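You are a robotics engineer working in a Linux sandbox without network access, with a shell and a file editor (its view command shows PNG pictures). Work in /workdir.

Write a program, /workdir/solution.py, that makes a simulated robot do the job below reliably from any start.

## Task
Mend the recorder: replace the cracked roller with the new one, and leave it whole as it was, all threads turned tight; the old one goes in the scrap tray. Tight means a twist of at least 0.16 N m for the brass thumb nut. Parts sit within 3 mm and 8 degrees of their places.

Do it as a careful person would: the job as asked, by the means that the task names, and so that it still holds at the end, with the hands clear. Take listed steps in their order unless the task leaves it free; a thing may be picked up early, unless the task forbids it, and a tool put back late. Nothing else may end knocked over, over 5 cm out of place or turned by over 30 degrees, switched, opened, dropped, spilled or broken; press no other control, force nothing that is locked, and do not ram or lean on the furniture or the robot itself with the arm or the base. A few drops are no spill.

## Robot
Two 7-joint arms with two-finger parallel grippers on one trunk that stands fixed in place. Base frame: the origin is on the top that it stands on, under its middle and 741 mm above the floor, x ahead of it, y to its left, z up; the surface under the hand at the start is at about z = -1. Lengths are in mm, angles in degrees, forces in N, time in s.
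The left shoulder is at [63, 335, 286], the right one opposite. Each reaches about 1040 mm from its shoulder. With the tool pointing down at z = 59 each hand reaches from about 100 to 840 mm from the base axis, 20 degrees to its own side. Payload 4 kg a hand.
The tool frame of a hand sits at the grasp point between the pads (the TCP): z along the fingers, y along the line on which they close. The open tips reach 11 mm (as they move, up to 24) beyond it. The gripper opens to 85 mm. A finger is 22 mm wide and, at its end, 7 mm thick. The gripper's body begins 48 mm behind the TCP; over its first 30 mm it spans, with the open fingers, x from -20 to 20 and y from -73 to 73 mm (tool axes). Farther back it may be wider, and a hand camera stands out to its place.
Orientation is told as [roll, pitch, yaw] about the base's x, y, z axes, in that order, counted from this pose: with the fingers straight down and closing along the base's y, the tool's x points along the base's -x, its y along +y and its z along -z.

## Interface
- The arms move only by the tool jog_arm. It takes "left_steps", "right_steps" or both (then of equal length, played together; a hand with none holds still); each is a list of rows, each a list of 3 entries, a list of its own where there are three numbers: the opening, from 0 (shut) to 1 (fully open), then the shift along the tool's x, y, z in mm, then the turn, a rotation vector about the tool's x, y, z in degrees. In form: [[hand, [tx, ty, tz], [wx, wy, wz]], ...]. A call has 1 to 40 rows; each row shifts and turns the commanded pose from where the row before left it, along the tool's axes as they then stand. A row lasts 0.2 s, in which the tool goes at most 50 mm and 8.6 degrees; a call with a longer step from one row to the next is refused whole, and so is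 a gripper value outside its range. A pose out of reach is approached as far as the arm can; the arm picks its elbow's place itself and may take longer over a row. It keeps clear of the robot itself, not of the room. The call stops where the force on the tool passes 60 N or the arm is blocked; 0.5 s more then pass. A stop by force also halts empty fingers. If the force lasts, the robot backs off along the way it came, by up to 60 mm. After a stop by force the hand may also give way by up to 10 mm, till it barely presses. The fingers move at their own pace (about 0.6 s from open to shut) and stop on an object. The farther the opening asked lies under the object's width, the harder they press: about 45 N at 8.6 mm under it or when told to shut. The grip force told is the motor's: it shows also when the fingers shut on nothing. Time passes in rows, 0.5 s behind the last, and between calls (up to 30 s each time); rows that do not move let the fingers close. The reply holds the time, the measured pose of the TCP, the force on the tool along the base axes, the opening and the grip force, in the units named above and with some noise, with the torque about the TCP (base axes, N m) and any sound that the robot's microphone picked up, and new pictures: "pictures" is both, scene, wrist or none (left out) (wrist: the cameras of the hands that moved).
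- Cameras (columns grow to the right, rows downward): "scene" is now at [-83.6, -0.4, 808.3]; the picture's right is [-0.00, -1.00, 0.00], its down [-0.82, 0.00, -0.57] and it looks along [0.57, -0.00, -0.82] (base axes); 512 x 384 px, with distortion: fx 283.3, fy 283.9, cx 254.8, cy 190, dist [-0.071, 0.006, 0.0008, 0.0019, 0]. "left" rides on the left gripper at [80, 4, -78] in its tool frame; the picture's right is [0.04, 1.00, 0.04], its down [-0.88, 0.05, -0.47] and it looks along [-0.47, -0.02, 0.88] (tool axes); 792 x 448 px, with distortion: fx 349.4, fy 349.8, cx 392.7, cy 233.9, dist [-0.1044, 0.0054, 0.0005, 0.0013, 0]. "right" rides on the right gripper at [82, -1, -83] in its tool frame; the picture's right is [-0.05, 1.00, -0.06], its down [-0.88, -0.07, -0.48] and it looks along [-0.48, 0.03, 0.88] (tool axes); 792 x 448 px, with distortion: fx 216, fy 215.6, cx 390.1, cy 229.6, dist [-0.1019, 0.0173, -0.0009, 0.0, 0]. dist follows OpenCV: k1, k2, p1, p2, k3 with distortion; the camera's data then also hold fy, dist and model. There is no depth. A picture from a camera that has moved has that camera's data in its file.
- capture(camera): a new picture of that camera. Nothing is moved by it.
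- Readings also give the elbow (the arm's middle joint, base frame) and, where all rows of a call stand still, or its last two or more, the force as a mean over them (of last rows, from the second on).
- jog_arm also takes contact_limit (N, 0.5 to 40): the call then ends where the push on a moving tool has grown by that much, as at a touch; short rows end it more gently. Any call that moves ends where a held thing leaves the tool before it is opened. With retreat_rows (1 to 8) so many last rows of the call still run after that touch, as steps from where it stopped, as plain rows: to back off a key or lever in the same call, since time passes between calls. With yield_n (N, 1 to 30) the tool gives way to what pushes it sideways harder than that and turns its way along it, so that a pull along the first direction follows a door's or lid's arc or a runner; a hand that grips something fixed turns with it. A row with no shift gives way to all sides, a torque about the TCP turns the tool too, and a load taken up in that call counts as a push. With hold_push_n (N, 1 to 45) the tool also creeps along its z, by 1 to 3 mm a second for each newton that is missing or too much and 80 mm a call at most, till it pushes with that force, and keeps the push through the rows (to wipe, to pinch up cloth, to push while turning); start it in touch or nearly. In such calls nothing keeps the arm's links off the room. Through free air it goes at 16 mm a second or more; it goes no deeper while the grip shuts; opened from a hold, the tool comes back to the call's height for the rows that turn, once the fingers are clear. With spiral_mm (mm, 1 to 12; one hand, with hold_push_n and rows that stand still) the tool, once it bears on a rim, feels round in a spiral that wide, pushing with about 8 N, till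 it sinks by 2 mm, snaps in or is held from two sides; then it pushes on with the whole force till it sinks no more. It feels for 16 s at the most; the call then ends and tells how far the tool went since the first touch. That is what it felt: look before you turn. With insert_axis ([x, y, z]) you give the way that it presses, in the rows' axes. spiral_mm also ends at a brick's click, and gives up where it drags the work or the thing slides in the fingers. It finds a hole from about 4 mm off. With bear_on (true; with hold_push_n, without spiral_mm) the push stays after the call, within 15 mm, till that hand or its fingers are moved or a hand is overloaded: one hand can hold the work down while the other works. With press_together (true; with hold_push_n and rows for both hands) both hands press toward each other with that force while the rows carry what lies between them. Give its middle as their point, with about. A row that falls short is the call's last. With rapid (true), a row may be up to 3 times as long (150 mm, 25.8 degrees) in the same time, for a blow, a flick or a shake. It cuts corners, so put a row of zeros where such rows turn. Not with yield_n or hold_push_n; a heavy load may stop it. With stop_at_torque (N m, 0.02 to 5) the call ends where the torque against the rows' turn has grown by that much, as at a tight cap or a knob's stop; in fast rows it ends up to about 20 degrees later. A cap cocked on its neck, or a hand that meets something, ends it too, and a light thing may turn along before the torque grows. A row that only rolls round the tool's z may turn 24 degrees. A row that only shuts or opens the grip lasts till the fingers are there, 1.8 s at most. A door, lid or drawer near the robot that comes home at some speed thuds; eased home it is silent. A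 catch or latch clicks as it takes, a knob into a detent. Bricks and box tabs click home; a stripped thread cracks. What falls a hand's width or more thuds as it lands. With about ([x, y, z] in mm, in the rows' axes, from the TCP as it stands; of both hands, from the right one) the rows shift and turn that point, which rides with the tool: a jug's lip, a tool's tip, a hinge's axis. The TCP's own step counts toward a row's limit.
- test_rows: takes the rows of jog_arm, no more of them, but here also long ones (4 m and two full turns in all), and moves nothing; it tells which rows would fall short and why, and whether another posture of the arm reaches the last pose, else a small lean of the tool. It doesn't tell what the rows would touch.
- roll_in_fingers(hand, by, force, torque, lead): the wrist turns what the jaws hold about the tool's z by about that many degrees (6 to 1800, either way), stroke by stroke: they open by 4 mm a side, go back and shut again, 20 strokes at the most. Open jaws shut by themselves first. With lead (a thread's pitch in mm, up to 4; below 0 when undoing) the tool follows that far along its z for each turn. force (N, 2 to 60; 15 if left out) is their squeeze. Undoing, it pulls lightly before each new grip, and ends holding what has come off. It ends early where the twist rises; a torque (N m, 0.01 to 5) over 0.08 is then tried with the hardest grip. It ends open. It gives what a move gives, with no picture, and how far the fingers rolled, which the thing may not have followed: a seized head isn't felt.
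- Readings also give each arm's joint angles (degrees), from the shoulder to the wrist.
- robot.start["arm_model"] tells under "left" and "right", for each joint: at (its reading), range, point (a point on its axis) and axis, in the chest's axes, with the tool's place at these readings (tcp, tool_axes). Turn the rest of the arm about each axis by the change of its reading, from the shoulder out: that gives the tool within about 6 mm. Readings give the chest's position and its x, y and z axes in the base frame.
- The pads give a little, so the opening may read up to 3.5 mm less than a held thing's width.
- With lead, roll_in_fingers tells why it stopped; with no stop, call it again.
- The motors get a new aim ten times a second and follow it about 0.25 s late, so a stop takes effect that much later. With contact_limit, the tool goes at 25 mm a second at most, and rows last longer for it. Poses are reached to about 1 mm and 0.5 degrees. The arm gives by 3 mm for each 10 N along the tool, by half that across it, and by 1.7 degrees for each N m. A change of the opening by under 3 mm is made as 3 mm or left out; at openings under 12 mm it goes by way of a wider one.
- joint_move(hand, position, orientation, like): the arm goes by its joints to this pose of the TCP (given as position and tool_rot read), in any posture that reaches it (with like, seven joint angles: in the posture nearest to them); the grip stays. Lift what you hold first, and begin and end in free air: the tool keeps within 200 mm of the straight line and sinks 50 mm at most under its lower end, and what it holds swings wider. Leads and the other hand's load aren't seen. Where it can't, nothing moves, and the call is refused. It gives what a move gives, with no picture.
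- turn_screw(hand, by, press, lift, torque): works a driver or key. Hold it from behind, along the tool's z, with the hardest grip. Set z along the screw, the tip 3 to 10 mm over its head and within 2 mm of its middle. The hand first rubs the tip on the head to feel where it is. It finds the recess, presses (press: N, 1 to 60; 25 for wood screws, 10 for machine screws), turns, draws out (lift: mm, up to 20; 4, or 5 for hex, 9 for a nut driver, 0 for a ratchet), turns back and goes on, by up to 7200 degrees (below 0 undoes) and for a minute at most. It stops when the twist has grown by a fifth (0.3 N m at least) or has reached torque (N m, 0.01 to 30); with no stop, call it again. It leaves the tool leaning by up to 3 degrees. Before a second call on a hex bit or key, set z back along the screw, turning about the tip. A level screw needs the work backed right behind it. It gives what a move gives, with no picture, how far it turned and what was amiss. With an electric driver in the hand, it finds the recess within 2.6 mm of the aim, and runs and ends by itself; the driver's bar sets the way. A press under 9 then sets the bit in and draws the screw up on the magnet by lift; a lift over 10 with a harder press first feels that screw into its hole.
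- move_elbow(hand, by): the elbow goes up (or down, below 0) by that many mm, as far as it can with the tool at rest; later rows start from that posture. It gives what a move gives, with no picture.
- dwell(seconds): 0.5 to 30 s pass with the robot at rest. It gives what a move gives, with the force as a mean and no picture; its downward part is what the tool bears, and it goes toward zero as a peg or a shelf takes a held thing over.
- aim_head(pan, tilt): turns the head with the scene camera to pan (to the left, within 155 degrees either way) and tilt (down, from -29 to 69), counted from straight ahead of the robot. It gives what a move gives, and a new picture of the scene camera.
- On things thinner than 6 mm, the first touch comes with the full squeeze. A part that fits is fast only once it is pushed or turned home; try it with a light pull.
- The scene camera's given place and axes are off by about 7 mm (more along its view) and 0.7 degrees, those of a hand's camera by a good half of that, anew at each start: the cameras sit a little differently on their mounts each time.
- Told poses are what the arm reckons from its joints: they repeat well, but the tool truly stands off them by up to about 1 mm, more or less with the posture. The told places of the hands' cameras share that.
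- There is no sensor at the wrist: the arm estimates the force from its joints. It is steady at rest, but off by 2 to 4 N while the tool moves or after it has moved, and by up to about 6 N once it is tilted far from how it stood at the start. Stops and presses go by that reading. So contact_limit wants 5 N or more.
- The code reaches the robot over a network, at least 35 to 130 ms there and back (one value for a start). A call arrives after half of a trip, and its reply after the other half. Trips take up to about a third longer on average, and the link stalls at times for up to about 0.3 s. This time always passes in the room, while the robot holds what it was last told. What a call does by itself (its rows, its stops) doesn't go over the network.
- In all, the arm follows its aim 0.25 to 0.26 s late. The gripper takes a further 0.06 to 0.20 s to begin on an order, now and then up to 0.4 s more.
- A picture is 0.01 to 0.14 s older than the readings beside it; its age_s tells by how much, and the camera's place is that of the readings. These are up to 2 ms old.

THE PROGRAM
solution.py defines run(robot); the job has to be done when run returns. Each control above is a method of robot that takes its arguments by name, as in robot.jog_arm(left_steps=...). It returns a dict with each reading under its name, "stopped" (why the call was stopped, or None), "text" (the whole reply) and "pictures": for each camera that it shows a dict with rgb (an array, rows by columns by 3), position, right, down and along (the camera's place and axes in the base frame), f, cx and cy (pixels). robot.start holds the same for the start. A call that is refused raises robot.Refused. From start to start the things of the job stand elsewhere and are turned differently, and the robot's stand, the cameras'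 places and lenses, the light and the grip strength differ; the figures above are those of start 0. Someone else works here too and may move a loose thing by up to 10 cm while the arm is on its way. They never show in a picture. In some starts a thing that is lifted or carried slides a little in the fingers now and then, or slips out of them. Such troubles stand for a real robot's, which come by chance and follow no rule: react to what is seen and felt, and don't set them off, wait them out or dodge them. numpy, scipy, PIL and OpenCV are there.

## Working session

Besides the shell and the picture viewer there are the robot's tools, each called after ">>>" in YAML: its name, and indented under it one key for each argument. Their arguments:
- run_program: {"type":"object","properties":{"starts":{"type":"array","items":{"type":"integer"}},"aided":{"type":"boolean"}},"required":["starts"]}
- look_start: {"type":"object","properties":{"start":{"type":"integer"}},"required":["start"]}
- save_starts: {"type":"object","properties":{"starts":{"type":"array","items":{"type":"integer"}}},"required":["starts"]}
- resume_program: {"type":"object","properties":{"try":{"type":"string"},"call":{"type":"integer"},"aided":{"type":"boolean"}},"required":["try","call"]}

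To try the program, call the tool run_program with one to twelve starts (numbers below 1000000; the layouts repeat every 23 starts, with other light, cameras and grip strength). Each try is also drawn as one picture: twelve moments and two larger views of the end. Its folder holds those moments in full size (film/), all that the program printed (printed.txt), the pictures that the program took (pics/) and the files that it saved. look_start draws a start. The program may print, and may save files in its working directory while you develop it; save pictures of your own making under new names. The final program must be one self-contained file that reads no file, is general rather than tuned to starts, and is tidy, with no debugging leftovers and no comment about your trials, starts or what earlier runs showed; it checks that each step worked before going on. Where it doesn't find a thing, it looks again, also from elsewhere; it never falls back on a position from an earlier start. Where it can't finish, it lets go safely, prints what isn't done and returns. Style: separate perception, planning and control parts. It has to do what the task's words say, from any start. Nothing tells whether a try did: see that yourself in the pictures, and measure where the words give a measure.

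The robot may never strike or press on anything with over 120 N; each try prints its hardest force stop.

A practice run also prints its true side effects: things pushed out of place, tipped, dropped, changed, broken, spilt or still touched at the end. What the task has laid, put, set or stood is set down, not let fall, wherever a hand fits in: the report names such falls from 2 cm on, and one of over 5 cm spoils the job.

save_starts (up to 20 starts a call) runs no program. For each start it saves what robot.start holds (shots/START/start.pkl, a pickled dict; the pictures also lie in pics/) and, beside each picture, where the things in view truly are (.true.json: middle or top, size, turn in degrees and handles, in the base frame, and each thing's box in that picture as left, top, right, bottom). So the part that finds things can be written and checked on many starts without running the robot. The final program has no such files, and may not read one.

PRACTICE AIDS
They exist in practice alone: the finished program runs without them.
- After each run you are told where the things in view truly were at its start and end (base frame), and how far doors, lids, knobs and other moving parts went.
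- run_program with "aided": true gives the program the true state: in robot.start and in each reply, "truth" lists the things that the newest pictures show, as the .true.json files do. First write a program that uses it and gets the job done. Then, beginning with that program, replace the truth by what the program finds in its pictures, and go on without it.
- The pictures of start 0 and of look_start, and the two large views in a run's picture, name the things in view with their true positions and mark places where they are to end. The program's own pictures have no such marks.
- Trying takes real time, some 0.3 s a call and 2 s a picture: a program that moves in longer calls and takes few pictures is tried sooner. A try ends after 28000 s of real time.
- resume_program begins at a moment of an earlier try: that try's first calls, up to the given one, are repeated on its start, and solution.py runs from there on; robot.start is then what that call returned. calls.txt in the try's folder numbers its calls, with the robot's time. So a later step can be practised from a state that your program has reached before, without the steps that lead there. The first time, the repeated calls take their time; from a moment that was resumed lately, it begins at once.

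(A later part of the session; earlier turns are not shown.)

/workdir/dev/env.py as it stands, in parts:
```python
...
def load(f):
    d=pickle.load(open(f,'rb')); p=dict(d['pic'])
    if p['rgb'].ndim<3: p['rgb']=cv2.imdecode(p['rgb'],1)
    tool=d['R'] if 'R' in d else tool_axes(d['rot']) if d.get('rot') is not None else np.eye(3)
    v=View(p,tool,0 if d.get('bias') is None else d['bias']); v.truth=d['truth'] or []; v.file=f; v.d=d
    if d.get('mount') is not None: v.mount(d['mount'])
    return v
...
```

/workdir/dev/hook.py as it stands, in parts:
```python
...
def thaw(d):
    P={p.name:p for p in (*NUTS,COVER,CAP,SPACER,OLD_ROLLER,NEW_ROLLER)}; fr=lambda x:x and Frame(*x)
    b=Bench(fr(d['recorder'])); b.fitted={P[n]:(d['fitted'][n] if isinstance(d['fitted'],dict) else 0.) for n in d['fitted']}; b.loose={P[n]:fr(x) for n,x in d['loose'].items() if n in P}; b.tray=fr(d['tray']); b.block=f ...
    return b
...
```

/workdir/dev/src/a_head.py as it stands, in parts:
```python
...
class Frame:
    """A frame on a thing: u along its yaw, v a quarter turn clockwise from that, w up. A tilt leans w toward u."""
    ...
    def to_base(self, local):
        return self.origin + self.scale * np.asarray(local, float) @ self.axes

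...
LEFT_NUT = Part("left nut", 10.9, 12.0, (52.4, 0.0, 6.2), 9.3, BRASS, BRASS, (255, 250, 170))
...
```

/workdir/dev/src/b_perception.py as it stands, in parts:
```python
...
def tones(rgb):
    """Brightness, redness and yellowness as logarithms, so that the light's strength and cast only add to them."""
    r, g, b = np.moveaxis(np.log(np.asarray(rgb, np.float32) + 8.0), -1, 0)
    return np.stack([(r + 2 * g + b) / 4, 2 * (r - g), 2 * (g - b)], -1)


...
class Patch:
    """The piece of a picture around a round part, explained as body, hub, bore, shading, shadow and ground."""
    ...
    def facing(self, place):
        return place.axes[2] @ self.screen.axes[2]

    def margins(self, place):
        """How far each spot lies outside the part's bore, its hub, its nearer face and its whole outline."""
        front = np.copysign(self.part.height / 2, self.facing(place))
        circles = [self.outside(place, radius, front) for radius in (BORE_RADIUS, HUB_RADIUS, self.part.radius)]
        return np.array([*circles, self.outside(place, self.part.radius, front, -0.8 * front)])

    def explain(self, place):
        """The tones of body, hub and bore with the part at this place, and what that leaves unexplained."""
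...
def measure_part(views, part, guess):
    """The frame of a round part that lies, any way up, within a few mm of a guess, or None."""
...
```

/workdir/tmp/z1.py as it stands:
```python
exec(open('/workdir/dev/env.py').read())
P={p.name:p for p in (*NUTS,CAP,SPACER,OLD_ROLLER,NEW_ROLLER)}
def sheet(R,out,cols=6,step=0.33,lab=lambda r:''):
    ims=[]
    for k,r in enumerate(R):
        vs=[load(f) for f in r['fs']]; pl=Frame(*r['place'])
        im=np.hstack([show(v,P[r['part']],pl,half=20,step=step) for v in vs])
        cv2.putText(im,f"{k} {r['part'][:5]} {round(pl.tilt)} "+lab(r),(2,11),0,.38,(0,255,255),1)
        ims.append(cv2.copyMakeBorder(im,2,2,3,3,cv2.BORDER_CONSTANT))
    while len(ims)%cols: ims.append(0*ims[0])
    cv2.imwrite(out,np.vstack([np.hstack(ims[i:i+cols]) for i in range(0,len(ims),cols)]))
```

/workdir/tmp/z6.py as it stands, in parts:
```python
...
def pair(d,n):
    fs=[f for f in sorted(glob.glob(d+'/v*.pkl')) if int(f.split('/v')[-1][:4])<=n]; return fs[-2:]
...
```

>>> run_program:
  starts: [112,113,114,115,116,117,118,119,120,121,122,123]
  aided: true

```text
start 112: the program ran to its end; ended at 1606 s after 999 calls; force stops 0; side effects: none; picture: runs/044_start112/film.png
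truly, at the start (base frame, mm): new roller middle [584.0, -253.0, 9.0], turned 8.0 degrees; head cover middle [537.0, -73.0, 97.0], turned 79.0 degrees; brass thumb nut middle [527.0, -126.0, 123.0], turned 79.0 degrees; brass thumb nut middle [547.0, -20.0, 123.0], turned 79.0 degrees; reel scrap top [412.0, -325.0, 7.0], turned -138.0 degrees; reel tape recorder middle [478.0, -62.0, 65.0], turned 79.0 degrees; scrap tray middle [412.0, -325.0, 14.0], turned -138.0 degrees; recorder project board middle [509.0, -66.0, 5.0], turned 85.0 degrees; tour t-shirt middle [249.0, -532.0, 27.0], its own corners (two of the hem, then the upper outer ends) [[230.0, -470.0, -7.0], [273.0, -524.0, -7.0], [229.0, -636.0, -7.0], [208.0, -552.0, -7.0]], the middle of its top edge [226.0, -545.0, 69.0], 17% lying open; recorder leaflet middle [211.0, 42.0, 115.0], turned 81.0 degrees
truly, at the end (base frame, mm): head cover middle [538.0, -74.0, 96.0], turned 79.0 degrees; brass thumb nut middle [528.0, -127.0, 123.0], turned -141.0 degrees; brass thumb nut middle [549.0, -20.0, 123.0], turned -26.0 degrees; cracked roller middle [414.0, -324.0, 13.0], turned 32.0 degrees; reel scrap top [413.0, -325.0, 7.0], turned -138.0 degrees; red patch plug middle [454.0, 417.0, -1.0], turned -150.0 degrees; red patch plug middle [499.0, 440.0, -1.0], turned -142.0 degrees; red patch lead middle [416.0, 518.0, -4.0]; orange patch plug middle [382.0, 375.0, -1.0], turned -14.0 degrees; orange patch lead middle [384.0, 490.0, -5.0]; orange patch plug middle [364.0, 388.0, -1.0], turned -5.0 degrees; scrap tray middle [413.0, -325.0, 14.0], turned -138.0 degrees; tour t-shirt middle [249.0, -532.0, 27.0], its own corners (two of the hem, then the upper outer ends) [[230.0, -470.0, -7.0],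 [273.0, -524.0, -7.0], [229.0, -636.0, -7.0], [208.0, -552.0, -7.0]], the middle of its top edge [226.0, -545.0, 69.0], 17% lying open
The new roller is in, the recorder is whole again and the cracked roller is in the scrap tray.

start 113: the program ran to its end; ended at 1367 s after 836 calls; force stops 0; side effects: none; picture: runs/044_start113/film.png
truly, at the start (base frame, mm): new roller middle [623.0, -225.0, 9.0], turned -40.0 degrees; head cover middle [534.0, -48.0, 98.0], turned 95.0 degrees; brass thumb nut middle [538.0, -103.0, 125.0], turned 95.0 degrees; brass thumb nut middle [529.0, 7.0, 125.0], turned 95.0 degrees; reel scrap top [433.0, -316.0, 8.0], turned 95.0 degrees; recorder leaflet middle [207.0, 59.0, 119.0], turned 92.0 degrees; scrap tray middle [433.0, -316.0, 14.0], turned 95.0 degrees; reel tape recorder middle [473.0, -53.0, 66.0], turned 95.0 degrees
truly, at the end (base frame, mm): head cover middle [535.0, -48.0, 98.0], turned 94.0 degrees; brass thumb nut middle [539.0, -103.0, 125.0], turned -26.0 degrees; brass thumb nut middle [530.0, 6.0, 125.0], turned 77.0 degrees; cracked roller middle [432.0, -315.0, 13.0], turned 63.0 degrees; reel scrap top [433.0, -316.0, 8.0], turned 95.0 degrees; red patch plug middle [421.0, 462.0, -1.0], turned -23.0 degrees; red patch plug middle [435.0, 367.0, -1.0], turned -54.0 degrees; tour t-shirt middle [270.0, -509.0, 27.0], its own corners (two of the hem, then the upper outer ends) [[248.0, -448.0, -7.0], [293.0, -501.0, -7.0], [255.0, -614.0, -7.0], [230.0, -532.0, -7.0]], the middle of its top edge [247.0, -524.0, 68.0], 17% lying open; scrap tray middle [433.0, -316.0, 14.0], turned 95.0 degrees; orange patch plug middle [368.0, 362.0, -1.0], turned -15.0 degrees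; red patch lead middle [509.0, 476.0, -5.0]; orange patch lead middle [348.0, 479.0, -5.0]; orange patch plug middle [314.0, 379.0, -1.0], turned 6.0 degrees
The new roller is in, the recorder is whole again and the cracked roller is in the scrap tray.

start 114: the program ran to its end; ended at 1621 s after 994 calls; force stops 0; side effects: none; picture: runs/044_start114/film.png
truly, at the start (base frame, mm): head cover middle [568.0, -49.0, 106.0], turned 75.0 degrees; brass thumb nut middle [554.0, -102.0, 133.0], turned 75.0 degrees; brass thumb nut middle [582.0, 5.0, 133.0], turned 75.0 degrees; reel scrap top [403.0, -256.0, 15.0], turned -6.0 degrees; scrap tray middle [403.0, -256.0, 22.0], turned -6.0 degrees; recorder leaflet middle [203.0, 9.0, 129.0], turned 100.0 degrees; tour t-shirt middle [272.0, -512.0, 34.0], its own corners (two of the hem, then the upper outer ends) [[251.0, -451.0, 1.0], [295.0, -504.0, 1.0], [254.0, -617.0, 1.0], [231.0, -534.0, 0.0]], the middle of its top edge [249.0, -526.0, 76.0], 17% lying open; reel tape recorder middle [509.0, -33.0, 74.0], turned 75.0 degrees; recorder project board middle [520.0, -40.0, 12.0], turned 86.0 degrees
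truly, at the end (base frame, mm): head cover middle [568.0, -50.0, 106.0], turned 75.0 degrees; brass thumb nut middle [554.0, -103.0, 133.0], turned 125.0 degrees; brass thumb nut middle [582.0, 4.0, 133.0], turned 169.0 degrees; cracked roller middle [404.0, -259.0, 21.0], turned -20.0 degrees; reel scrap top [404.0, -252.0, 15.0], turned -6.0 degrees; red patch plug middle [440.0, 405.0, 6.0], turned -175.0 degrees; orange patch plug middle [401.0, 407.0, 6.0], turned -12.0 degrees; red patch plug middle [476.0, 403.0, 6.0], turned -34.0 degrees; orange patch plug middle [365.0, 409.0, 6.0], turned -171.0 degrees; tour t-shirt middle [272.0, -512.0, 34.0], its own corners (two of the hem, then the upper outer ends) [[251.0, -451.0, 1.0], [295.0, -504.0, 1.0], [254.0, -617.0, 1.0], [231.0, -534.0, 0.0]], the middle of its top edge [249.0, -526.0, 76.0], 17% lying open; red patch lead middle [464.0, 514.0, 2.0]; orange patch lead middle [389.0, 519.0, 2.0]; scrap tray middle [404.0, -252.0, 22.0], turned -6.0 degrees
The new roller is in, the recorder is whole again and the cracked roller is in the scrap tray.

start 115: the program ran to its end; ended at 1789 s after 1175 calls; force stops 0; side effects: none; picture: runs/044_start115/film.png
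truly, at the start (base frame, mm): new roller middle [497.0, -197.0, 16.0], turned -45.0 degrees; head cover middle [579.0, -16.0, 100.0], turned 97.0 degrees; brass thumb nut middle [586.0, -68.0, 126.0], turned 97.0 degrees; brass thumb nut middle [573.0, 36.0, 126.0], turned 97.0 degrees; reel scrap top [483.0, -296.0, 14.0], turned 156.0 degrees; scrap tray middle [483.0, -296.0, 21.0], turned 156.0 degrees; recorder leaflet middle [209.0, -10.0, 124.0], turned 92.0 degrees; reel tape recorder middle [522.0, -23.0, 70.0], turned 97.0 degrees; recorder project board middle [535.0, 1.0, 11.0], turned 85.0 degrees; tour t-shirt middle [275.0, -465.0, 34.0], its own corners (two of the hem, then the upper outer ends) [[255.0, -403.0, 0.0], [298.0, -457.0, 0.0], [255.0, -569.0, 0.0], [234.0, -485.0, 0.0]], the middle of its top edge [251.0, -478.0, 75.0], 17% lying open
truly, at the end (base frame, mm): head cover middle [579.0, -15.0, 100.0], turned 97.0 degrees; brass thumb nut middle [585.0, -68.0, 126.0], turned -151.0 degrees; brass thumb nut middle [573.0, 36.0, 126.0], turned -39.0 degrees; cracked roller middle [483.0, -299.0, 20.0], turned 111.0 degrees; reel scrap top [483.0, -295.0, 14.0], turned 156.0 degrees; orange patch plug middle [426.0, 452.0, 6.0], turned -14.0 degrees; red patch plug middle [465.0, 448.0, 6.0], turned -176.0 degrees; orange patch plug middle [390.0, 455.0, 6.0], turned -172.0 degrees; tour t-shirt middle [275.0, -465.0, 34.0], its own corners (two of the hem, then the upper outer ends) [[255.0, -403.0, 0.0], [298.0, -457.0, 0.0], [255.0, -569.0, 0.0], [234.0, -485.0, 0.0]], the middle of its top edge [251.0, -478.0, 75.0], 17% lying open; red patch plug middle [501.0, 445.0, 6.0], turned -37.0 degrees; orange patch lead middle [417.0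, 563.0, 2.0]; red patch lead middle [492.0, 556.0, 2.0]; scrap tray middle [483.0, -295.0, 21.0], turned 156.0 degrees
The new roller is in, the recorder is whole again and the cracked roller is in the scrap tray.

start 116: the program ran to its end; ended at 1598 s after 990 calls; force stops 0; side effects: none; picture: runs/044_start116/film.png
truly, at the start (base frame, mm): head cover middle [550.0, 172.0, 95.0], turned 86.0 degrees; brass thumb nut middle [546.0, 120.0, 121.0], turned 86.0 degrees; brass thumb nut middle [554.0, 225.0, 121.0], turned 86.0 degrees; reel scrap top [527.0, -148.0, 9.0], turned -150.0 degrees; recorder leaflet middle [221.0, 318.0, 121.0], turned 89.0 degrees; tour t-shirt middle [256.0, -301.0, 28.0], its own corners (two of the hem, then the upper outer ends) [[236.0, -239.0, -5.0], [279.0, -293.0, -5.0], [237.0, -406.0, -5.0], [215.0, -322.0, -6.0]], the middle of its top edge [233.0, -315.0, 70.0], 17% lying open; reel tape recorder middle [492.0, 177.0, 64.0], turned 86.0 degrees; recorder project board middle [509.0, 168.0, 6.0], turned 86.0 degrees; scrap tray middle [527.0, -148.0, 16.0], turned -150.0 degrees
truly, at the end (base frame, mm): head cover middle [552.0, 173.0, 95.0], turned 85.0 degrees; brass thumb nut middle [548.0, 121.0, 121.0], turned -4.0 degrees; brass thumb nut middle [556.0, 225.0, 121.0], turned -65.0 degrees; cracked roller middle [526.0, -149.0, 15.0], turned 14.0 degrees; reel scrap top [528.0, -149.0, 9.0], turned -150.0 degrees; recorder leaflet middle [221.0, 318.0, 121.0], turned 89.0 degrees; red patch plug middle [475.0, 575.0, 0.0], turned -14.0 degrees; red patch plug middle [411.0, 609.0, 0.0], turned 163.0 degrees; orange patch plug middle [394.0, 617.0, 0.0], turned 7.0 degrees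; tour t-shirt middle [256.0, -301.0, 28.0], its own corners (two of the hem, then the upper outer ends) [[236.0, -239.0, -5.0], [279.0, -293.0, -5.0], [237.0, -406.0, -5.0], [215.0, -322.0, -6.0]], the middle of its top edge [233.0, -315.0, 70.0], 17% lying open; orange patch plug middle [316.0, 592.0, 0.0], turned -175.0 degrees; reel tape recorder middle [494.0, 178.0, 64.0], turned 85.0 degrees
The new roller is in, the recorder is whole again and the cracked roller is in the scrap tray.

start 117: the program ran to its end; ended at 1688 s after 1111 calls; force stops 0; side effects: none; picture: runs/044_start117/film.png
truly, at the start (base frame, mm): new roller middle [512.0, -191.0, 20.0], turned -63.0 degrees; head cover middle [546.0, 39.0, 102.0], turned 95.0 degrees; brass thumb nut middle [550.0, -15.0, 128.0], turned 95.0 degrees; brass thumb nut middle [541.0, 94.0, 128.0], turned 95.0 degrees; reel scrap top [405.0, -183.0, 12.0], turned 0.0 degrees; scrap tray middle [405.0, -183.0, 19.0], turned 0.0 degrees; reel tape recorder middle [485.0, 34.0, 70.0], turned 95.0 degrees; recorder project board middle [510.0, 50.0, 9.0], turned 87.0 degrees; tour t-shirt middle [265.0, -423.0, 31.0], its own corners (two of the hem, then the upper outer ends) [[244.0, -362.0, -2.0], [288.0, -415.0, -2.0], [248.0, -528.0, -2.0], [225.0, -445.0, -3.0]], the middle of its top edge [242.0, -438.0, 73.0], 17% lying open; recorder leaflet middle [186.0, -22.0, 126.0], turned 92.0 degrees
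truly, at the end (base frame, mm): head cover middle [547.0, 39.0, 102.0], turned 95.0 degrees; brass thumb nut middle [551.0, -15.0, 128.0], turned 165.0 degrees; brass thumb nut middle [542.0, 94.0, 128.0], turned -53.0 degrees; cracked roller middle [407.0, -182.0, 18.0], turned -25.0 degrees; reel scrap top [405.0, -184.0, 12.0], turned 0.0 degrees; red patch plug middle [427.0, 496.0, 3.0], turned -174.0 degrees; red patch plug middle [463.0, 494.0, 3.0], turned -41.0 degrees; orange patch plug middle [388.0, 498.0, 3.0], turned -13.0 degrees; tour t-shirt middle [265.0, -423.0, 31.0], its own corners (two of the hem, then the upper outer ends) [[244.0, -362.0, -2.0], [288.0, -415.0, -2.0], [248.0, -528.0, -2.0], [225.0, -445.0, -3.0]], the middle of its top edge [242.0, -438.0, 73.0], 17% lying open; orange patch plug middle [352.0, 500.0, 3.0], turned -167.0 degrees; red patch lead middle [451.0, 604.0, -1.0]; orange patch lead middle [376.0, 608.0, -1.0]
The new roller is in, the recorder is whole again and the cracked roller is in the scrap tray.

start 118: the program ran to its end; ended at 1644 s after 1078 calls; force stops 0; side effects: none; picture: runs/044_start118/film.png
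truly, at the start (base frame, mm): new roller middle [566.0, -196.0, 22.0], turned 40.0 degrees; head cover middle [576.0, 56.0, 101.0], turned 103.0 degrees; brass thumb nut middle [588.0, 5.0, 127.0], turned 103.0 degrees; brass thumb nut middle [563.0, 108.0, 127.0], turned 103.0 degrees; reel scrap top [472.0, -212.0, 15.0], turned -80.0 degrees; reel tape recorder middle [519.0, 43.0, 70.0], turned 103.0 degrees; recorder leaflet middle [256.0, 39.0, 129.0], turned 87.0 degrees; scrap tray middle [472.0, -212.0, 22.0], turned -80.0 degrees; recorder project board middle [541.0, 25.0, 11.0], turned 92.0 degrees; tour t-shirt middle [342.0, -469.0, 34.0], its own corners (two of the hem, then the upper outer ends) [[315.0, -410.0, 1.0], [364.0, -459.0, 1.0], [335.0, -575.0, 1.0], [304.0, -495.0, 0.0]], the middle of its top edge [321.0, -486.0, 76.0], 17% lying open
truly, at the end (base frame, mm): head cover middle [577.0, 56.0, 101.0], turned 103.0 degrees; brass thumb nut middle [588.0, 5.0, 127.0], turned -98.0 degrees; brass thumb nut middle [564.0, 107.0, 127.0], turned 105.0 degrees; cracked roller middle [473.0, -211.0, 20.0], turned 52.0 degrees; reel scrap top [473.0, -213.0, 15.0], turned -81.0 degrees; tour t-shirt middle [342.0, -469.0, 34.0], its own corners (two of the hem, then the upper outer ends) [[315.0, -410.0, 1.0], [364.0, -459.0, 1.0], [335.0, -575.0, 1.0], [304.0, -495.0, 0.0]], the middle of its top edge [321.0, -486.0, 76.0], 17% lying open; red patch plug middle [487.0, 467.0, 6.0], turned -13.0 degrees; red patch plug middle [390.0, 511.0, 6.0], turned 153.0 degrees; orange patch plug middle [349.0, 464.0, 6.0], turned 3.0 degrees; orange patch plug middle [300.0, 481.0, 6.0], turned 143.0 degrees; orange patch lead middle [356.0, 574.0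, 2.0]; red patch lead middle [479.0, 588.0, 2.0]; scrap tray middle [473.0, -213.0, 22.0], turned -81.0 degrees
The new roller is in, the recorder is whole again and the cracked roller is in the scrap tray.

start 119: the program ran to its end; ended at 1528 s after 855 calls; force stops 0; side effects: none; picture: runs/044_start119/film.png
truly, at the start (base frame, mm): new roller middle [567.0, -285.0, 17.0], turned -56.0 degrees; head cover middle [564.0, -94.0, 105.0], turned 86.0 degrees; brass thumb nut middle [560.0, -148.0, 131.0], turned 86.0 degrees; brass thumb nut middle [568.0, -40.0, 131.0], turned 86.0 degrees; reel scrap top [419.0, -359.0, 15.0], turned 3.0 degrees; scrap tray middle [419.0, -359.0, 22.0], turned 3.0 degrees; recorder leaflet middle [228.0, -65.0, 129.0], turned 81.0 degrees; reel tape recorder middle [503.0, -90.0, 73.0], turned 86.0 degrees; tour t-shirt middle [290.0, -587.0, 35.0], its own corners (two of the hem, then the upper outer ends) [[267.0, -526.0, 1.0], [313.0, -578.0, 1.0], [276.0, -692.0, 1.0], [250.0, -610.0, 1.0]], the middle of its top edge [268.0, -602.0, 76.0], 17% lying open
truly, at the end (base frame, mm): head cover middle [566.0, -96.0, 105.0], turned 86.0 degrees; brass thumb nut middle [561.0, -149.0, 131.0], turned 76.0 degrees; brass thumb nut middle [569.0, -41.0, 131.0], turned 43.0 degrees; cracked roller middle [419.0, -359.0, 21.0], turned 5.0 degrees; reel scrap top [420.0, -359.0, 15.0], turned 3.0 degrees; scrap tray middle [420.0, -359.0, 22.0], turned 3.0 degrees; red patch lead middle [431.0, 452.0, 2.0]; orange patch lead middle [375.0, 447.0, 2.0]; red patch plug middle [455.0, 351.0, 7.0], turned -2.0 degrees; red patch plug middle [429.0, 335.0, 7.0], turned -6.0 degrees; orange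 patch plug middle [390.0, 336.0, 7.0], turned -10.0 degrees; tour t-shirt middle [290.0, -587.0, 35.0], its own corners (two of the hem, then the upper outer ends) [[267.0, -526.0, 1.0], [313.0, -578.0, 1.0], [276.0, -692.0, 1.0], [250.0, -610.0, 1.0]], the middle of its top edge [268.0, -602.0, 76.0], 17% lying open; orange patch plug middle [354.0, 337.0, 7.0], turned -169.0 degrees
The new roller is in, the recorder is whole again and the cracked roller is in the scrap tray.

start 120: the program ran to its end; ended at 1507 s after 913 calls; force stops 0; side effects: none; picture: runs/044_start120/film.png
truly, at the start (base frame, mm): new roller middle [504.0, -164.0, 9.0], turned -3.0 degrees; head cover middle [561.0, 0.0, 93.0], turned 84.0 degrees; brass thumb nut middle [555.0, -52.0, 119.0], turned 84.0 degrees; brass thumb nut middle [567.0, 52.0, 119.0], turned 84.0 degrees; reel scrap top [406.0, -202.0, 8.0], turned 175.0 degrees; reel tape recorder middle [503.0, 6.0, 63.0], turned 84.0 degrees; scrap tray middle [406.0, -202.0, 15.0], turned 175.0 degrees; recorder project board middle [512.0, 3.0, 4.0], turned 87.0 degrees; recorder leaflet middle [186.0, 18.0, 115.0], turned 83.0 degrees; tour t-shirt middle [267.0, -471.0, 27.0], its own corners (two of the hem, then the upper outer ends) [[246.0, -410.0, -7.0], [290.0, -463.0, -7.0], [251.0, -576.0, -6.0], [227.0, -493.0, -7.0]], the middle of its top edge [245.0, -486.0, 69.0], 17% lying open
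truly, at the end (base frame, mm): head cover middle [562.0, 1.0, 93.0], turned 84.0 degrees; brass thumb nut middle [556.0, -52.0, 119.0], turned 173.0 degrees; brass thumb nut middle [567.0, 53.0, 119.0], turned -142.0 degrees; cracked roller middle [406.0, -202.0, 13.0], turned -27.0 degrees; reel scrap top [407.0, -203.0, 8.0], turned 175.0 degrees; red patch plug middle [429.0, 448.0, -1.0], turned -174.0 degrees; red patch plug middle [464.0, 446.0, -1.0], turned -39.0 degrees; orange patch plug middle [389.0, 450.0, -1.0], turned -12.0 degrees; tour t-shirt middle [267.0, -471.0, 27.0], its own corners (two of the hem, then the upper outer ends) [[246.0, -410.0, -7.0], [290.0, -463.0, -7.0], [251.0, -576.0, -6.0], [227.0, -493.0, -7.0]], the middle of its top edge [245.0, -486.0, 69.0], 17% lying open; orange patch plug middle [354.0, 452.0, -1.0], turned -168.0 degrees; red patch lead middle [452.0, 556.0, -5.0]; orange patch lead middle [377.0, 561.0, -5.0]; scrap tray middle [407.0, -203.0, 15.0], turned 175.0 degrees
The new roller is in, the recorder is whole again and the cracked roller is in the scrap tray.

start 121: the program ran to its end; ended at 1495 s after 891 calls; force stops 0; side effects: none; picture: runs/044_start121/film.png
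truly, at the start (base frame, mm): head cover middle [558.0, -38.0, 96.0], turned 79.0 degrees; brass thumb nut middle [548.0, -90.0, 122.0], turned 79.0 degrees; brass thumb nut middle [568.0, 14.0, 122.0], turned 79.0 degrees; reel scrap top [512.0, -339.0, 11.0], turned -175.0 degrees; recorder leaflet middle [207.0, -27.0, 120.0], turned 100.0 degrees; reel tape recorder middle [501.0, -27.0, 65.0], turned 79.0 degrees; recorder project board middle [524.0, -38.0, 6.0], turned 85.0 degrees; scrap tray middle [512.0, -339.0, 18.0], turned -175.0 degrees; tour t-shirt middle [262.0, -503.0, 29.0], its own corners (two of the hem, then the upper outer ends) [[243.0, -441.0, -5.0], [286.0, -495.0, -5.0], [242.0, -607.0, -4.0], [221.0, -523.0, -5.0]], the middle of its top edge [239.0, -516.0, 71.0], 17% lying open
truly, at the end (base frame, mm): head cover middle [559.0, -39.0, 96.0], turned 79.0 degrees; brass thumb nut middle [550.0, -91.0, 122.0], turned -38.0 degrees; brass thumb nut middle [569.0, 13.0, 122.0], turned 83.0 degrees; cracked roller middle [513.0, -343.0, 17.0], turned -2.0 degrees; reel scrap top [514.0, -341.0, 11.0], turned -174.0 degrees; orange patch plug middle [417.0, 413.0, 1.0], turned -12.0 degrees; red patch plug middle [456.0, 410.0, 1.0], turned -12.0 degrees; orange patch plug middle [381.0, 416.0, 1.0], turned -174.0 degrees; red patch plug middle [487.0, 425.0, 1.0], turned 171.0 degrees; tour t-shirt middle [262.0, -503.0, 29.0], its own corners (two of the hem, then the upper outer ends) [[243.0, -441.0, -5.0], [286.0, -495.0, -5.0], [242.0, -607.0, -4.0], [221.0, -523.0, -5.0]], the middle of its top edge [239.0, -516.0, 71.0], 17% lying open; orange patch lead middle [408.0, 524.0, -3.0]; scrap tray middle [514.0, -341.0, 18.0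], turned -174.0 degrees; red patch lead middle [476.0, 526.0, -3.0]
The new roller is in, the recorder is whole again and the cracked roller is in the scrap tray.

start 122: the program ran to its end; ended at 1362 s after 815 calls; force stops 0; side effects: none; picture: runs/044_start122/film.png
truly, at the start (base frame, mm): new roller middle [592.0, -146.0, 14.0], turned 19.0 degrees; head cover middle [548.0, 161.0, 101.0], turned 102.0 degrees; brass thumb nut middle [560.0, 108.0, 128.0], turned 102.0 degrees; brass thumb nut middle [536.0, 214.0, 128.0], turned 102.0 degrees; reel scrap top [445.0, -123.0, 12.0], turned 37.0 degrees; reel tape recorder middle [489.0, 148.0, 70.0], turned 102.0 degrees; recorder leaflet middle [203.0, 31.0, 120.0], turned 94.0 degrees; scrap tray middle [445.0, -123.0, 19.0], turned 37.0 degrees; recorder project board middle [501.0, 134.0, 9.0], turned 96.0 degrees; tour t-shirt middle [336.0, -373.0, 31.0], its own corners (two of the hem, then the upper outer ends) [[305.0, -316.0, -2.0], [357.0, -361.0, -2.0], [336.0, -479.0, -2.0], [300.0, -401.0, -3.0]], the middle of its top edge [316.0, -391.0, 73.0], 17% lying open
truly, at the end (base frame, mm): head cover middle [550.0, 161.0, 101.0], turned 102.0 degrees; brass thumb nut middle [561.0, 108.0, 128.0], turned -125.0 degrees; brass thumb nut middle [538.0, 215.0, 128.0], turned -23.0 degrees; cracked roller middle [446.0, -122.0, 18.0], turned 10.0 degrees; reel scrap top [447.0, -124.0, 12.0], turned 37.0 degrees; tour t-shirt middle [336.0, -373.0, 31.0], its own corners (two of the hem, then the upper outer ends) [[305.0, -316.0, -2.0], [357.0, -361.0, -2.0], [336.0, -479.0, -2.0], [300.0, -401.0, -3.0]], the middle of its top edge [316.0, -391.0, 73.0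], 17% lying open; red patch plug middle [361.0, 553.0, 3.0], turned -163.0 degrees; red patch plug middle [346.0, 560.0, 3.0], turned -54.0 degrees; orange patch plug middle [307.0, 555.0, 3.0], turned -3.0 degrees; orange patch plug middle [271.0, 552.0, 3.0], turned -160.0 degrees; red patch lead middle [350.0, 666.0, -1.0]
The new roller is in, the recorder is whole again and the cracked roller is in the scrap tray.

start 123: the program ran to its end; ended at 1319 s after 789 calls; force stops 0; side effects: none; picture: runs/044_start123/film.png
truly, at the start (base frame, mm): head cover middle [569.0, 24.0, 95.0], turned 85.0 degrees; brass thumb nut middle [565.0, -28.0, 121.0], turned 85.0 degrees; brass thumb nut middle [573.0, 75.0, 121.0], turned 85.0 degrees; reel scrap top [443.0, -193.0, 10.0], turned 147.0 degrees; scrap tray middle [443.0, -193.0, 17.0], turned 147.0 degrees; recorder leaflet middle [232.0, -61.0, 124.0], turned 92.0 degrees; reel tape recorder middle [512.0, 28.0, 65.0], turned 85.0 degrees; recorder project board middle [517.0, 36.0, 7.0], turned 92.0 degrees; tour t-shirt middle [318.0, -459.0, 30.0], its own corners (two of the hem, then the upper outer ends) [[291.0, -400.0, -4.0], [340.0, -448.0, -4.0], [311.0, -565.0, -3.0], [279.0, -484.0, -4.0]], the middle of its top edge [296.0, -475.0, 72.0], 17% lying open
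truly, at the end (base frame, mm): head cover middle [570.0, 23.0, 95.0], turned 85.0 degrees; brass thumb nut middle [565.0, -28.0, 121.0], turned -91.0 degrees; brass thumb nut middle [574.0, 75.0, 121.0], turned -123.0 degrees; cracked roller middle [444.0, -192.0, 16.0], turned -39.0 degrees; reel scrap top [444.0, -194.0, 10.0], turned 147.0 degrees; tour t-shirt middle [318.0, -459.0, 30.0], its own corners (two of the hem, then the upper outer ends) [[291.0, -400.0, -4.0], [340.0, -448.0, -4.0], [311.0, -565.0, -3.0], [279.0, -484.0, -4.0]], the middle of its top edge [296.0, -475.0, 72.0], 17% lying open; red patch plug middle [429.0, 472.0, 2.0], turned -28.0 degrees; red patch plug middle [393.0, 471.0, 2.0], turned -171.0 degrees; orange patch plug middle [354.0, 470.0, 2.0], turned -5.0 degrees; orange patch plug middle [318.0, 468.0, 2.0], turned -166.0 degrees; red patch lead middle [406.0, 581.0, -2.0]; orange patch lead middle [331.0, 579.0, -2.0]; scrap tray middle [444.0, -194.0, 17.0], turned 147.0 degrees
The new roller is in, the recorder is whole again and the cracked roller is in the scrap tray.
```

```bash
cd /workdir && python dev/audit.py 'runs/044_*' | cut -c1-420
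```

```text
044_start112 ['5:0.421', '5:0.337'] new 1.3/0 cap 1.3/0 spa 0.5/0 | pop snap | 
044_start113 ['5:0.361', '4:0.342'] new 1.6/0 cap 0.6/0 spa 1.2/0 | pop snap | 
044_start114 ['7:0.322', '5:0.438'] new 0.6/0 cap 0.9/0 spa 0.6/0 | pop snap thud | 528 fit cover: slipped out of the fingers
044_start115 ['10:0.405', '7:0.358'] new 0.8/0 cap 0.7/0 spa 0.6/0 | pop snap | 557 fit cover: ers did not get hold of it; 634 screw_on left nut: it does not go on
044_start116 ['4:0.374', '5:0.386'] new 1.0/0 cap 0.5/0 spa 1.2/0 | pop snap | 395 fit spacer: ers did not get hold of it
044_start117 ['7:0.325', '10:0.412'] new 0.5/0 cap 0.5/0 spa 1.3/0 | pop snap | 394 fit new roller: slipped out of the fingers
044_start118 ['10:0.356', '7:0.494'] new 0.3/0 cap 1.1/0 spa 1.0/0 | pop snap | 
044_start119 ['4:0.468', '4:0.626'] new 0.4/0 cap 0.7/0 spa 0.6/0 | pop snap | 422 press_on cap: slipped out of the fingers
044_start120 ['5:0.436', '5:0.383'] new 0.6/0 cap 0.8/0 spa 0.9/0 | pop snap | 711 screw_on right nut: slipped out of the fingers
044_start121 ['4:0.324', '7:0.343'] new 0.6/0 cap 0.8/0 spa 0.8/0 | pop snap | 
044_start122 ['4:0.547', '4:0.692'] new 0.7/0 cap 0.8/0 spa 0.3/0 | pop snap | 
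044_start123 ['4:0.38', '4:0.34'] new 0.5/0 cap 0.5/0 spa 0.7/0 | pop snap | 
```

```bash
cd /workdir && awk '$1>=545 && $1<=700' runs/044_start115/notes.txt | grep -v '^[0-9]* [0-9]*     ' | cut -c1-200 | head -40; grep -h 'put on\|spiral ' runs/04[24]_*/notes.txt | grep -v '!' | sed -E 's/^[0-9]+ [0-9]+ //; s/(left|right) nut/nut/; s/new roller/roller/; s/put on/on/' | tr -d '[]' | awk '{a[$1" "$2]=a[$1" "$2]" "sprintf("%.1f",$NF)} END{for(k in a) print k":"a[k]}'
```

```text
549 904 close cover (array([236.,  34., -90.]), -1) ('true', array([-0.39,  0.22, -0.62]), 0)
555 913 pick failed False 39.4 [ 0.49 -0.1   0.47]
557 916 SETBACK Setback('the fingers did not get hold of it') persist>fit>put_on>fetch>pick_up>take_hold
566 930 search cover None ('true', array([233., 113., -90.]), 0)
566 930  lead cover (array([232., 113., -90.]), 0) ('true', array([ 0.14, -0.38, -0.21]), 0)
572 941 close cover (array([233., 113., -90.]), -1) ('true', array([ 0.19,  0.06, -0.6 ]), 0)
577 946 close cover (array([233., 113., -90.]), 0) ('true', array([ 0.09, -0.02, -0.54]), 0)
584 956 picked cover l w 44.9 [-0.46 -0.   18.57] 0 (array([-0.04, -0.09, -0.47]), 0)
592 967 over the post cover l w 44.9 [-0.46 -0.   18.57] 0 (array([-0.56, -0.44, -0.28]), 1)
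594 977 put on cover True [-0.14  0.29  0.23]
607 1002 felt cover True 0.1 (array([-0.65,  1.03,  0.19]), 0)
607 1002 == 12 screw_on left nut
615 1011 close left nut (array([ 199.,  -54., -102.]), 0) ('true', array([ 0.44, -0.83,  1.51]), 0) 1
622 1019 picked left nut l w 21.8 [ 0.26  0.   20.36] 0 (array([-0.77,  0.41, -0.16]), 0)
629 1031 over the post left nut l w 21.1 [ 0.26  0.   20.36] 0 (array([ 0.42, -0.28,  4.24]), 0)
631 1034 put on left nut True [-0.   -0.35  4.94]
632 1042   ! screw_on>start_thread>put_on the left tool went since the first touch: [-0.2, 0.3, -0.6]
632 1042   ! screw_on>start_thread>put_on stopped in row 5 (left hand): it sank and bears again, or is held from two sides
634 1045 spiral left nut True [-0.2   0.25  4.34]
634 1045 SETBACK Setback('it does not go on') persist>screw_on>start_thread>put_on
648 1067 search left nut None ('true', array([52.,  0., 12.]), 0) 1
648 1067  lead left nut (array([53.,  0., 15.]), 0) ('true', array([-0.03,  0.88,  3.  ]), 0) 1
653 1075 close left nut (array([52.,  1., 13.]), 0) ('true', array([ 0.57, -0.14,  1.38]), 0) 1
662 1087 felt left nut True 5.3 (array([ 0.16, -0.04,  5.3 ]), 0)
668 1093 picked left nut l w 21.8 [ 0.16 -0.   20.29] 0 (array([ 0.1 , -0.29,  0.02]), 0)
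676 1101 over the post left nut l w 21.8 [ 0.16 -0.   20.29] 0 (array([0.18, 0.09, 0.51]), 0)
678 1105 put on left nut True [-0.01 -0.34  0.32]
on cap: 0.2 0.8 0.9 -1.3 0.6 0.4 0.6 0.8 0.2 0.9 0.4 1.1 -0.5 0.0 0.3 0.7 0.7 0.5 0.6 0.1 4.1 0.8 0.8
on nut: -0.3 -0.5 0.3 0.1 4.9 1.1 1.0 0.6 0.8 0.8 0.4 0.6 -0.0 0.4 0.3 0.8 -0.5 -0.7 0.7 0.7 -0.6 -0.4 2.3 2.0 0.4 -0.1 -0.1 0.2 4.9 0.3 -0.2 1.3 1.6 3.1 0.2 0.5 0.5 0.3 0.7 0.2 0.4 0.7 1.0 1.2 1.1 1.1 1.3
on spacer: -0.2 0.3 0.2 0.0 0.3 -0.1 0.2 0.1 -0.2 0.2 0.2 0.5 -0.2 -2.5 -2.0 0.3 -1.4 0.0 -0.1 -0.1 0.1 0.2 0.3
spiral roller: -0.2 -0.1 0.2 0.3 0.1 -0.2 -0.1
spiral cap: 0.9
spiral nut: 0.8 4.3 2.3
on cover: -0.2 6.2 0.1 4.0 0.2 0.1 -0.1 -0.0 4.2 0.1 -0.2 0.2 -0.0 -0.1 0.2 -0.2 -0.1 0.1 6.0 -0.1 0.3 -0.0 0.1
on roller: 0.1 -0.1 -2.2 0.5 0.0 -0.0 0.1 23.9 0.3 0.1 0.1 24.9 24.6 24.8 -0.1 23.7 -0.2 24.9 23.5 0.1 -0.1 0.3 0.5 0.1
```

```bash
cd /workdir && grep -E 'felt left nut|twist' runs/042_start101/notes.txt | cut -c1-150; cat > tmp/y5.py <<'E'
exec(open('/workdir/tmp/z6.py').read())
N=[]
for d in sorted(glob.glob('runs/03[5-9]_*')+glob.glob('runs/04*')):
    if not os.path.exists(d+'/notes.txt'): continue
    for l in open(d+'/notes.txt'):
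        m=re.match(r"(\d+) \d+ close (\w+ nut) \(array\((\[[^]]*\])\), (-?\d+)\) \('true', array\((\[[^]]*\])\), (\d+)",l)
        if m and np.linalg.norm(eval(m[5]))<10:
            fs=pair(d,int(m[1])); D=pickle.load(open(fs[1],'rb')); b=thaw(D['state']); g=b.recorder.to_base(eval(m[3]))
            N.append(dict(fs=fs,part=m[2],tilt=int(m[6]),seen=int(m[4]),place=(g.tolist(),90,b.scale,0),T=g-eval(m[5]),local=eval(m[3])))
pickle.dump(N,open('tmp/nuts.pkl','wb'))
from collections import Counter
print(Counter((r['tilt']//20*20,r['fs'][0][-8:-4]) for r in N))
def uniq(S):
    seen=set()
    for r in S:
        k=(r['fs'][0][:20],tuple(np.round(np.array(r['local'][:2])/20)))
        if k not in seen: seen.add(k); yield r
F=list(uniq([r for r in N if r['tilt']>170])); U=list(uniq([r for r in N if r['tilt']<10])); S=list(uniq([r for r in N if 70<r['tilt']<110]))
print(len(F),len(U),len(S))
sheet(F[:15]+U[::len(U)//10][:10]+S[:5],'tmp/s.png',cols=5,step=0.3)
E
python tmp/y5.py
```

```text
169 357 felt left nut False -8.6 (array([   0.59, -103.73,    0.47]), 0)
897 1571 twist 0 3.5 0.341
910 1594 felt left nut True 0.1 (array([0.34, 0.02, 1.47]), 180)
1040 1809 twist 0 3.5 0.343
Counter({(0, 'left'): 272, (180, 'left'): 41, (80, 'left'): 29, (140, 'left'): 14, (0, 'ight'): 12})
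25 201 19
```

View /workdir/tmp/s.png

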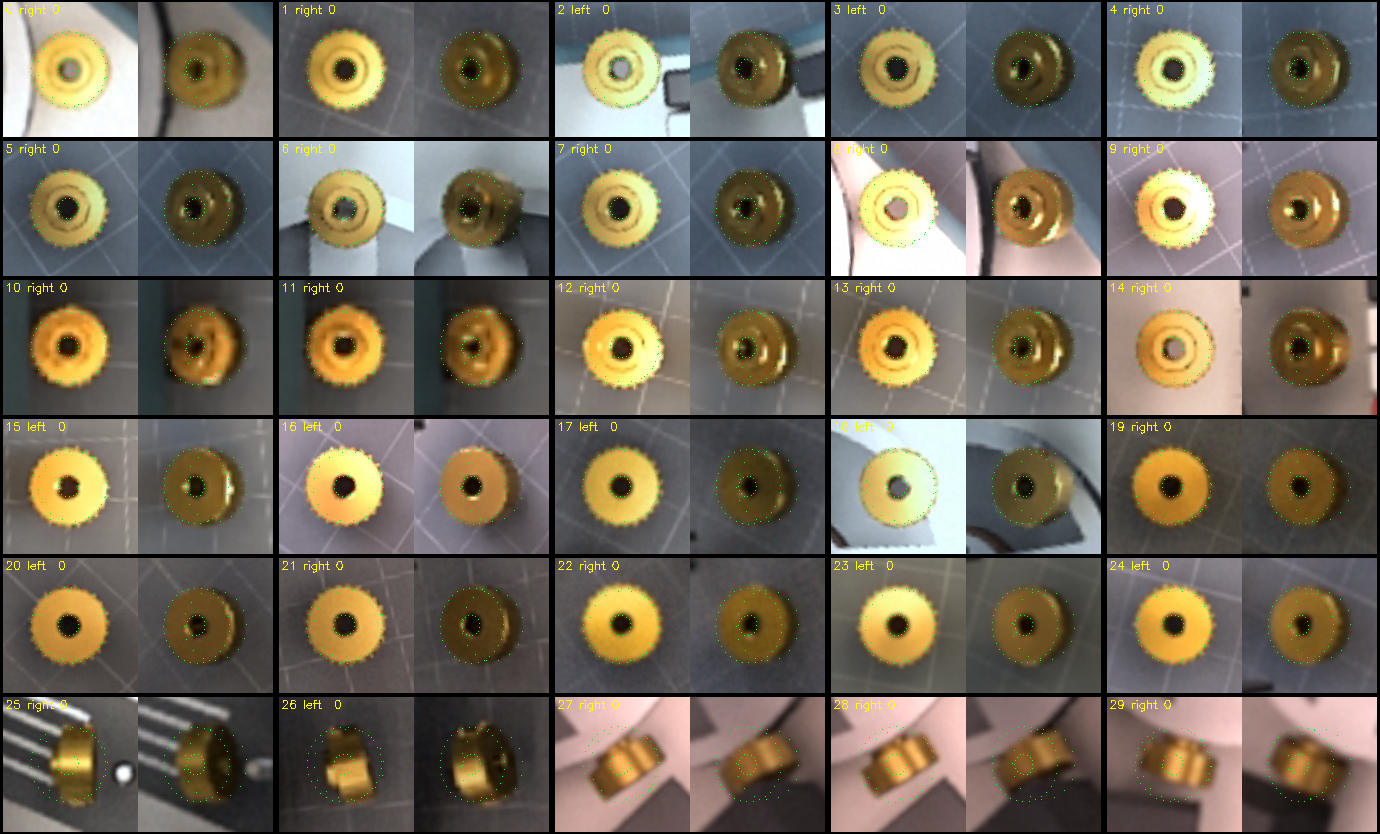

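```bash
cd /workdir && cat > tmp/y6.py <<'E'
exec(open('/workdir/tmp/z6.py').read())
from multiprocessing import Pool
N=[r for r in pickle.load(open('tmp/nuts.pkl','rb')) if r['tilt']<20 or r['tilt']>130]
def work(r):
    vs=[load(f) for f in r['fs']]; pl=measure_part(vs,LEFT_NUT,Frame(*r['place']))
    if not pl: return None
    out=[]
    for v in vs:
        p=Patch(v,LEFT_NUT,pl); m=p.margins(pl)[...,0]; rest=p.explain(pl)[1].reshape(-1,3)*np.linalg.norm(p.tones-p.tones.mean(0))
        out.append(dict(m=m,t=p.tones,rest=rest,spots=p.spots,facing=p.facing(pl),blur=p.blur))
    return dict(r,g=out,pt=pl.tilt)
if __name__=='__main__':
    with Pool(2) as p: O=[o for o in p.map(work,N,4) if o]
    pickle.dump(O,open('tmp/nuts2.pkl','wb')); print(len(N),len(O))
E
python tmp/y6.py; cat > tmp/y7.py <<'E'
import pickle,numpy as np
np.set_printoptions(precision=3,suppress=True,linewidth=200)
O=pickle.load(open('/workdir/tmp/nuts2.pkl','rb'))
def rough(g,a,b,mode):
    k=(g['m'][1]>a)&(g['m'][1]<b); y=g['t'][k,0]; s=g['spots'][k]
    if mode==0: return y.std()
    if mode==1: return g['rest'][k,0].std()
    A=np.c_[np.ones(len(s)),s]; return (y-A@np.linalg.lstsq(A,y,rcond=None)[0]).std()
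for a,b in ((-1,2),(-.5,2),(0,2),(-.5,2.5),(-.5,1.5)):
  for mode in (0,2):
    for name,f in (('top',lambda v:v[0]),('obl',lambda v:v[1]),('mean',np.mean)):
        X={s:np.array([f([rough(g,a,b,mode) for g in sorted(r['g'],key=lambda g:-abs(g['facing']))]) for r in O if (r['tilt']>90)==s and r['pt']<20]) for s in (False,True)}
        print(a,b,mode,name,np.percentile(X[False],[50,95,99,100]),np.percentile(X[True],[0,5,50]))
E
python tmp/y7.py
```

```text
339 339
-1 2 0 top [0.124 0.191 0.212 0.25 ] [0.065 0.091 0.158]
-1 2 0 obl [0.044 0.11  0.121 0.138] [0.082 0.124 0.209]
-1 2 0 mean [0.086 0.124 0.137 0.146] [0.103 0.137 0.181]
-1 2 2 top [0.022 0.038 0.046 0.051] [0.049 0.063 0.102]
-1 2 2 obl [0.027 0.045 0.05  0.061] [0.074 0.107 0.198]
-1 2 2 mean [0.025 0.034 0.039 0.046] [0.068 0.09  0.152]
-0.5 2 0 top [0.127 0.194 0.214 0.255] [0.067 0.09  0.164]
-0.5 2 0 obl [0.042 0.109 0.118 0.138] [0.083 0.124 0.194]
-0.5 2 0 mean [0.087 0.125 0.137 0.148] [0.102 0.135 0.178]
-0.5 2 2 top [0.021 0.038 0.046 0.05 ] [0.047 0.061 0.096]
-0.5 2 2 obl [0.024 0.041 0.046 0.049] [0.072 0.105 0.182]
-0.5 2 2 mean [0.023 0.033 0.037 0.046] [0.065 0.087 0.147]
0 2 0 top [0.129 0.198 0.217 0.258] [0.07  0.086 0.167]
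0 2 0 obl [0.042 0.11  0.117 0.137] [0.087 0.127 0.169]
0 2 0 mean [0.089 0.127 0.138 0.15 ] [0.099 0.126 0.169]
0 2 2 top [0.021 0.038 0.047 0.05 ] [0.045 0.057 0.095]
0 2 2 obl [0.023 0.04  0.046 0.05 ] [0.073 0.089 0.155]
0 2 2 mean [0.023 0.033 0.037 0.047] [0.06  0.078 0.139]
-0.5 2.5 0 top [0.13  0.199 0.219 0.258] [0.067 0.092 0.167]
-0.5 2.5 0 obl [0.043 0.111 0.12  0.138] [0.086 0.124 0.186]
-0.5 2.5 0 mean [0.09  0.128 0.139 0.15 ] [0.103 0.133 0.174]
-0.5 2.5 2 top [0.022 0.039 0.048 0.05 ] [0.051 0.059 0.096]
-0.5 2.5 2 obl [0.024 0.042 0.049 0.051] [0.072 0.099 0.17 ]
-0.5 2.5 2 mean [0.024 0.034 0.038 0.048] [0.065 0.086 0.141]
-0.5 1.5 0 top [0.122 0.19  0.209 0.251] [0.068 0.087 0.159]
-0.5 1.5 0 obl [0.041 0.107 0.118 0.138] [0.081 0.12  0.208]
-0.5 1.5 0 mean [0.084 0.123 0.136 0.145] [0.102 0.129 0.184]
-0.5 1.5 2 top [0.02  0.037 0.044 0.05 ] [0.043 0.06  0.097]
-0.5 1.5 2 obl [0.024 0.04  0.046 0.049] [0.072 0.107 0.195]
-0.5 1.5 2 mean [0.023 0.032 0.036 0.044] [0.066 0.085 0.15 ]
```

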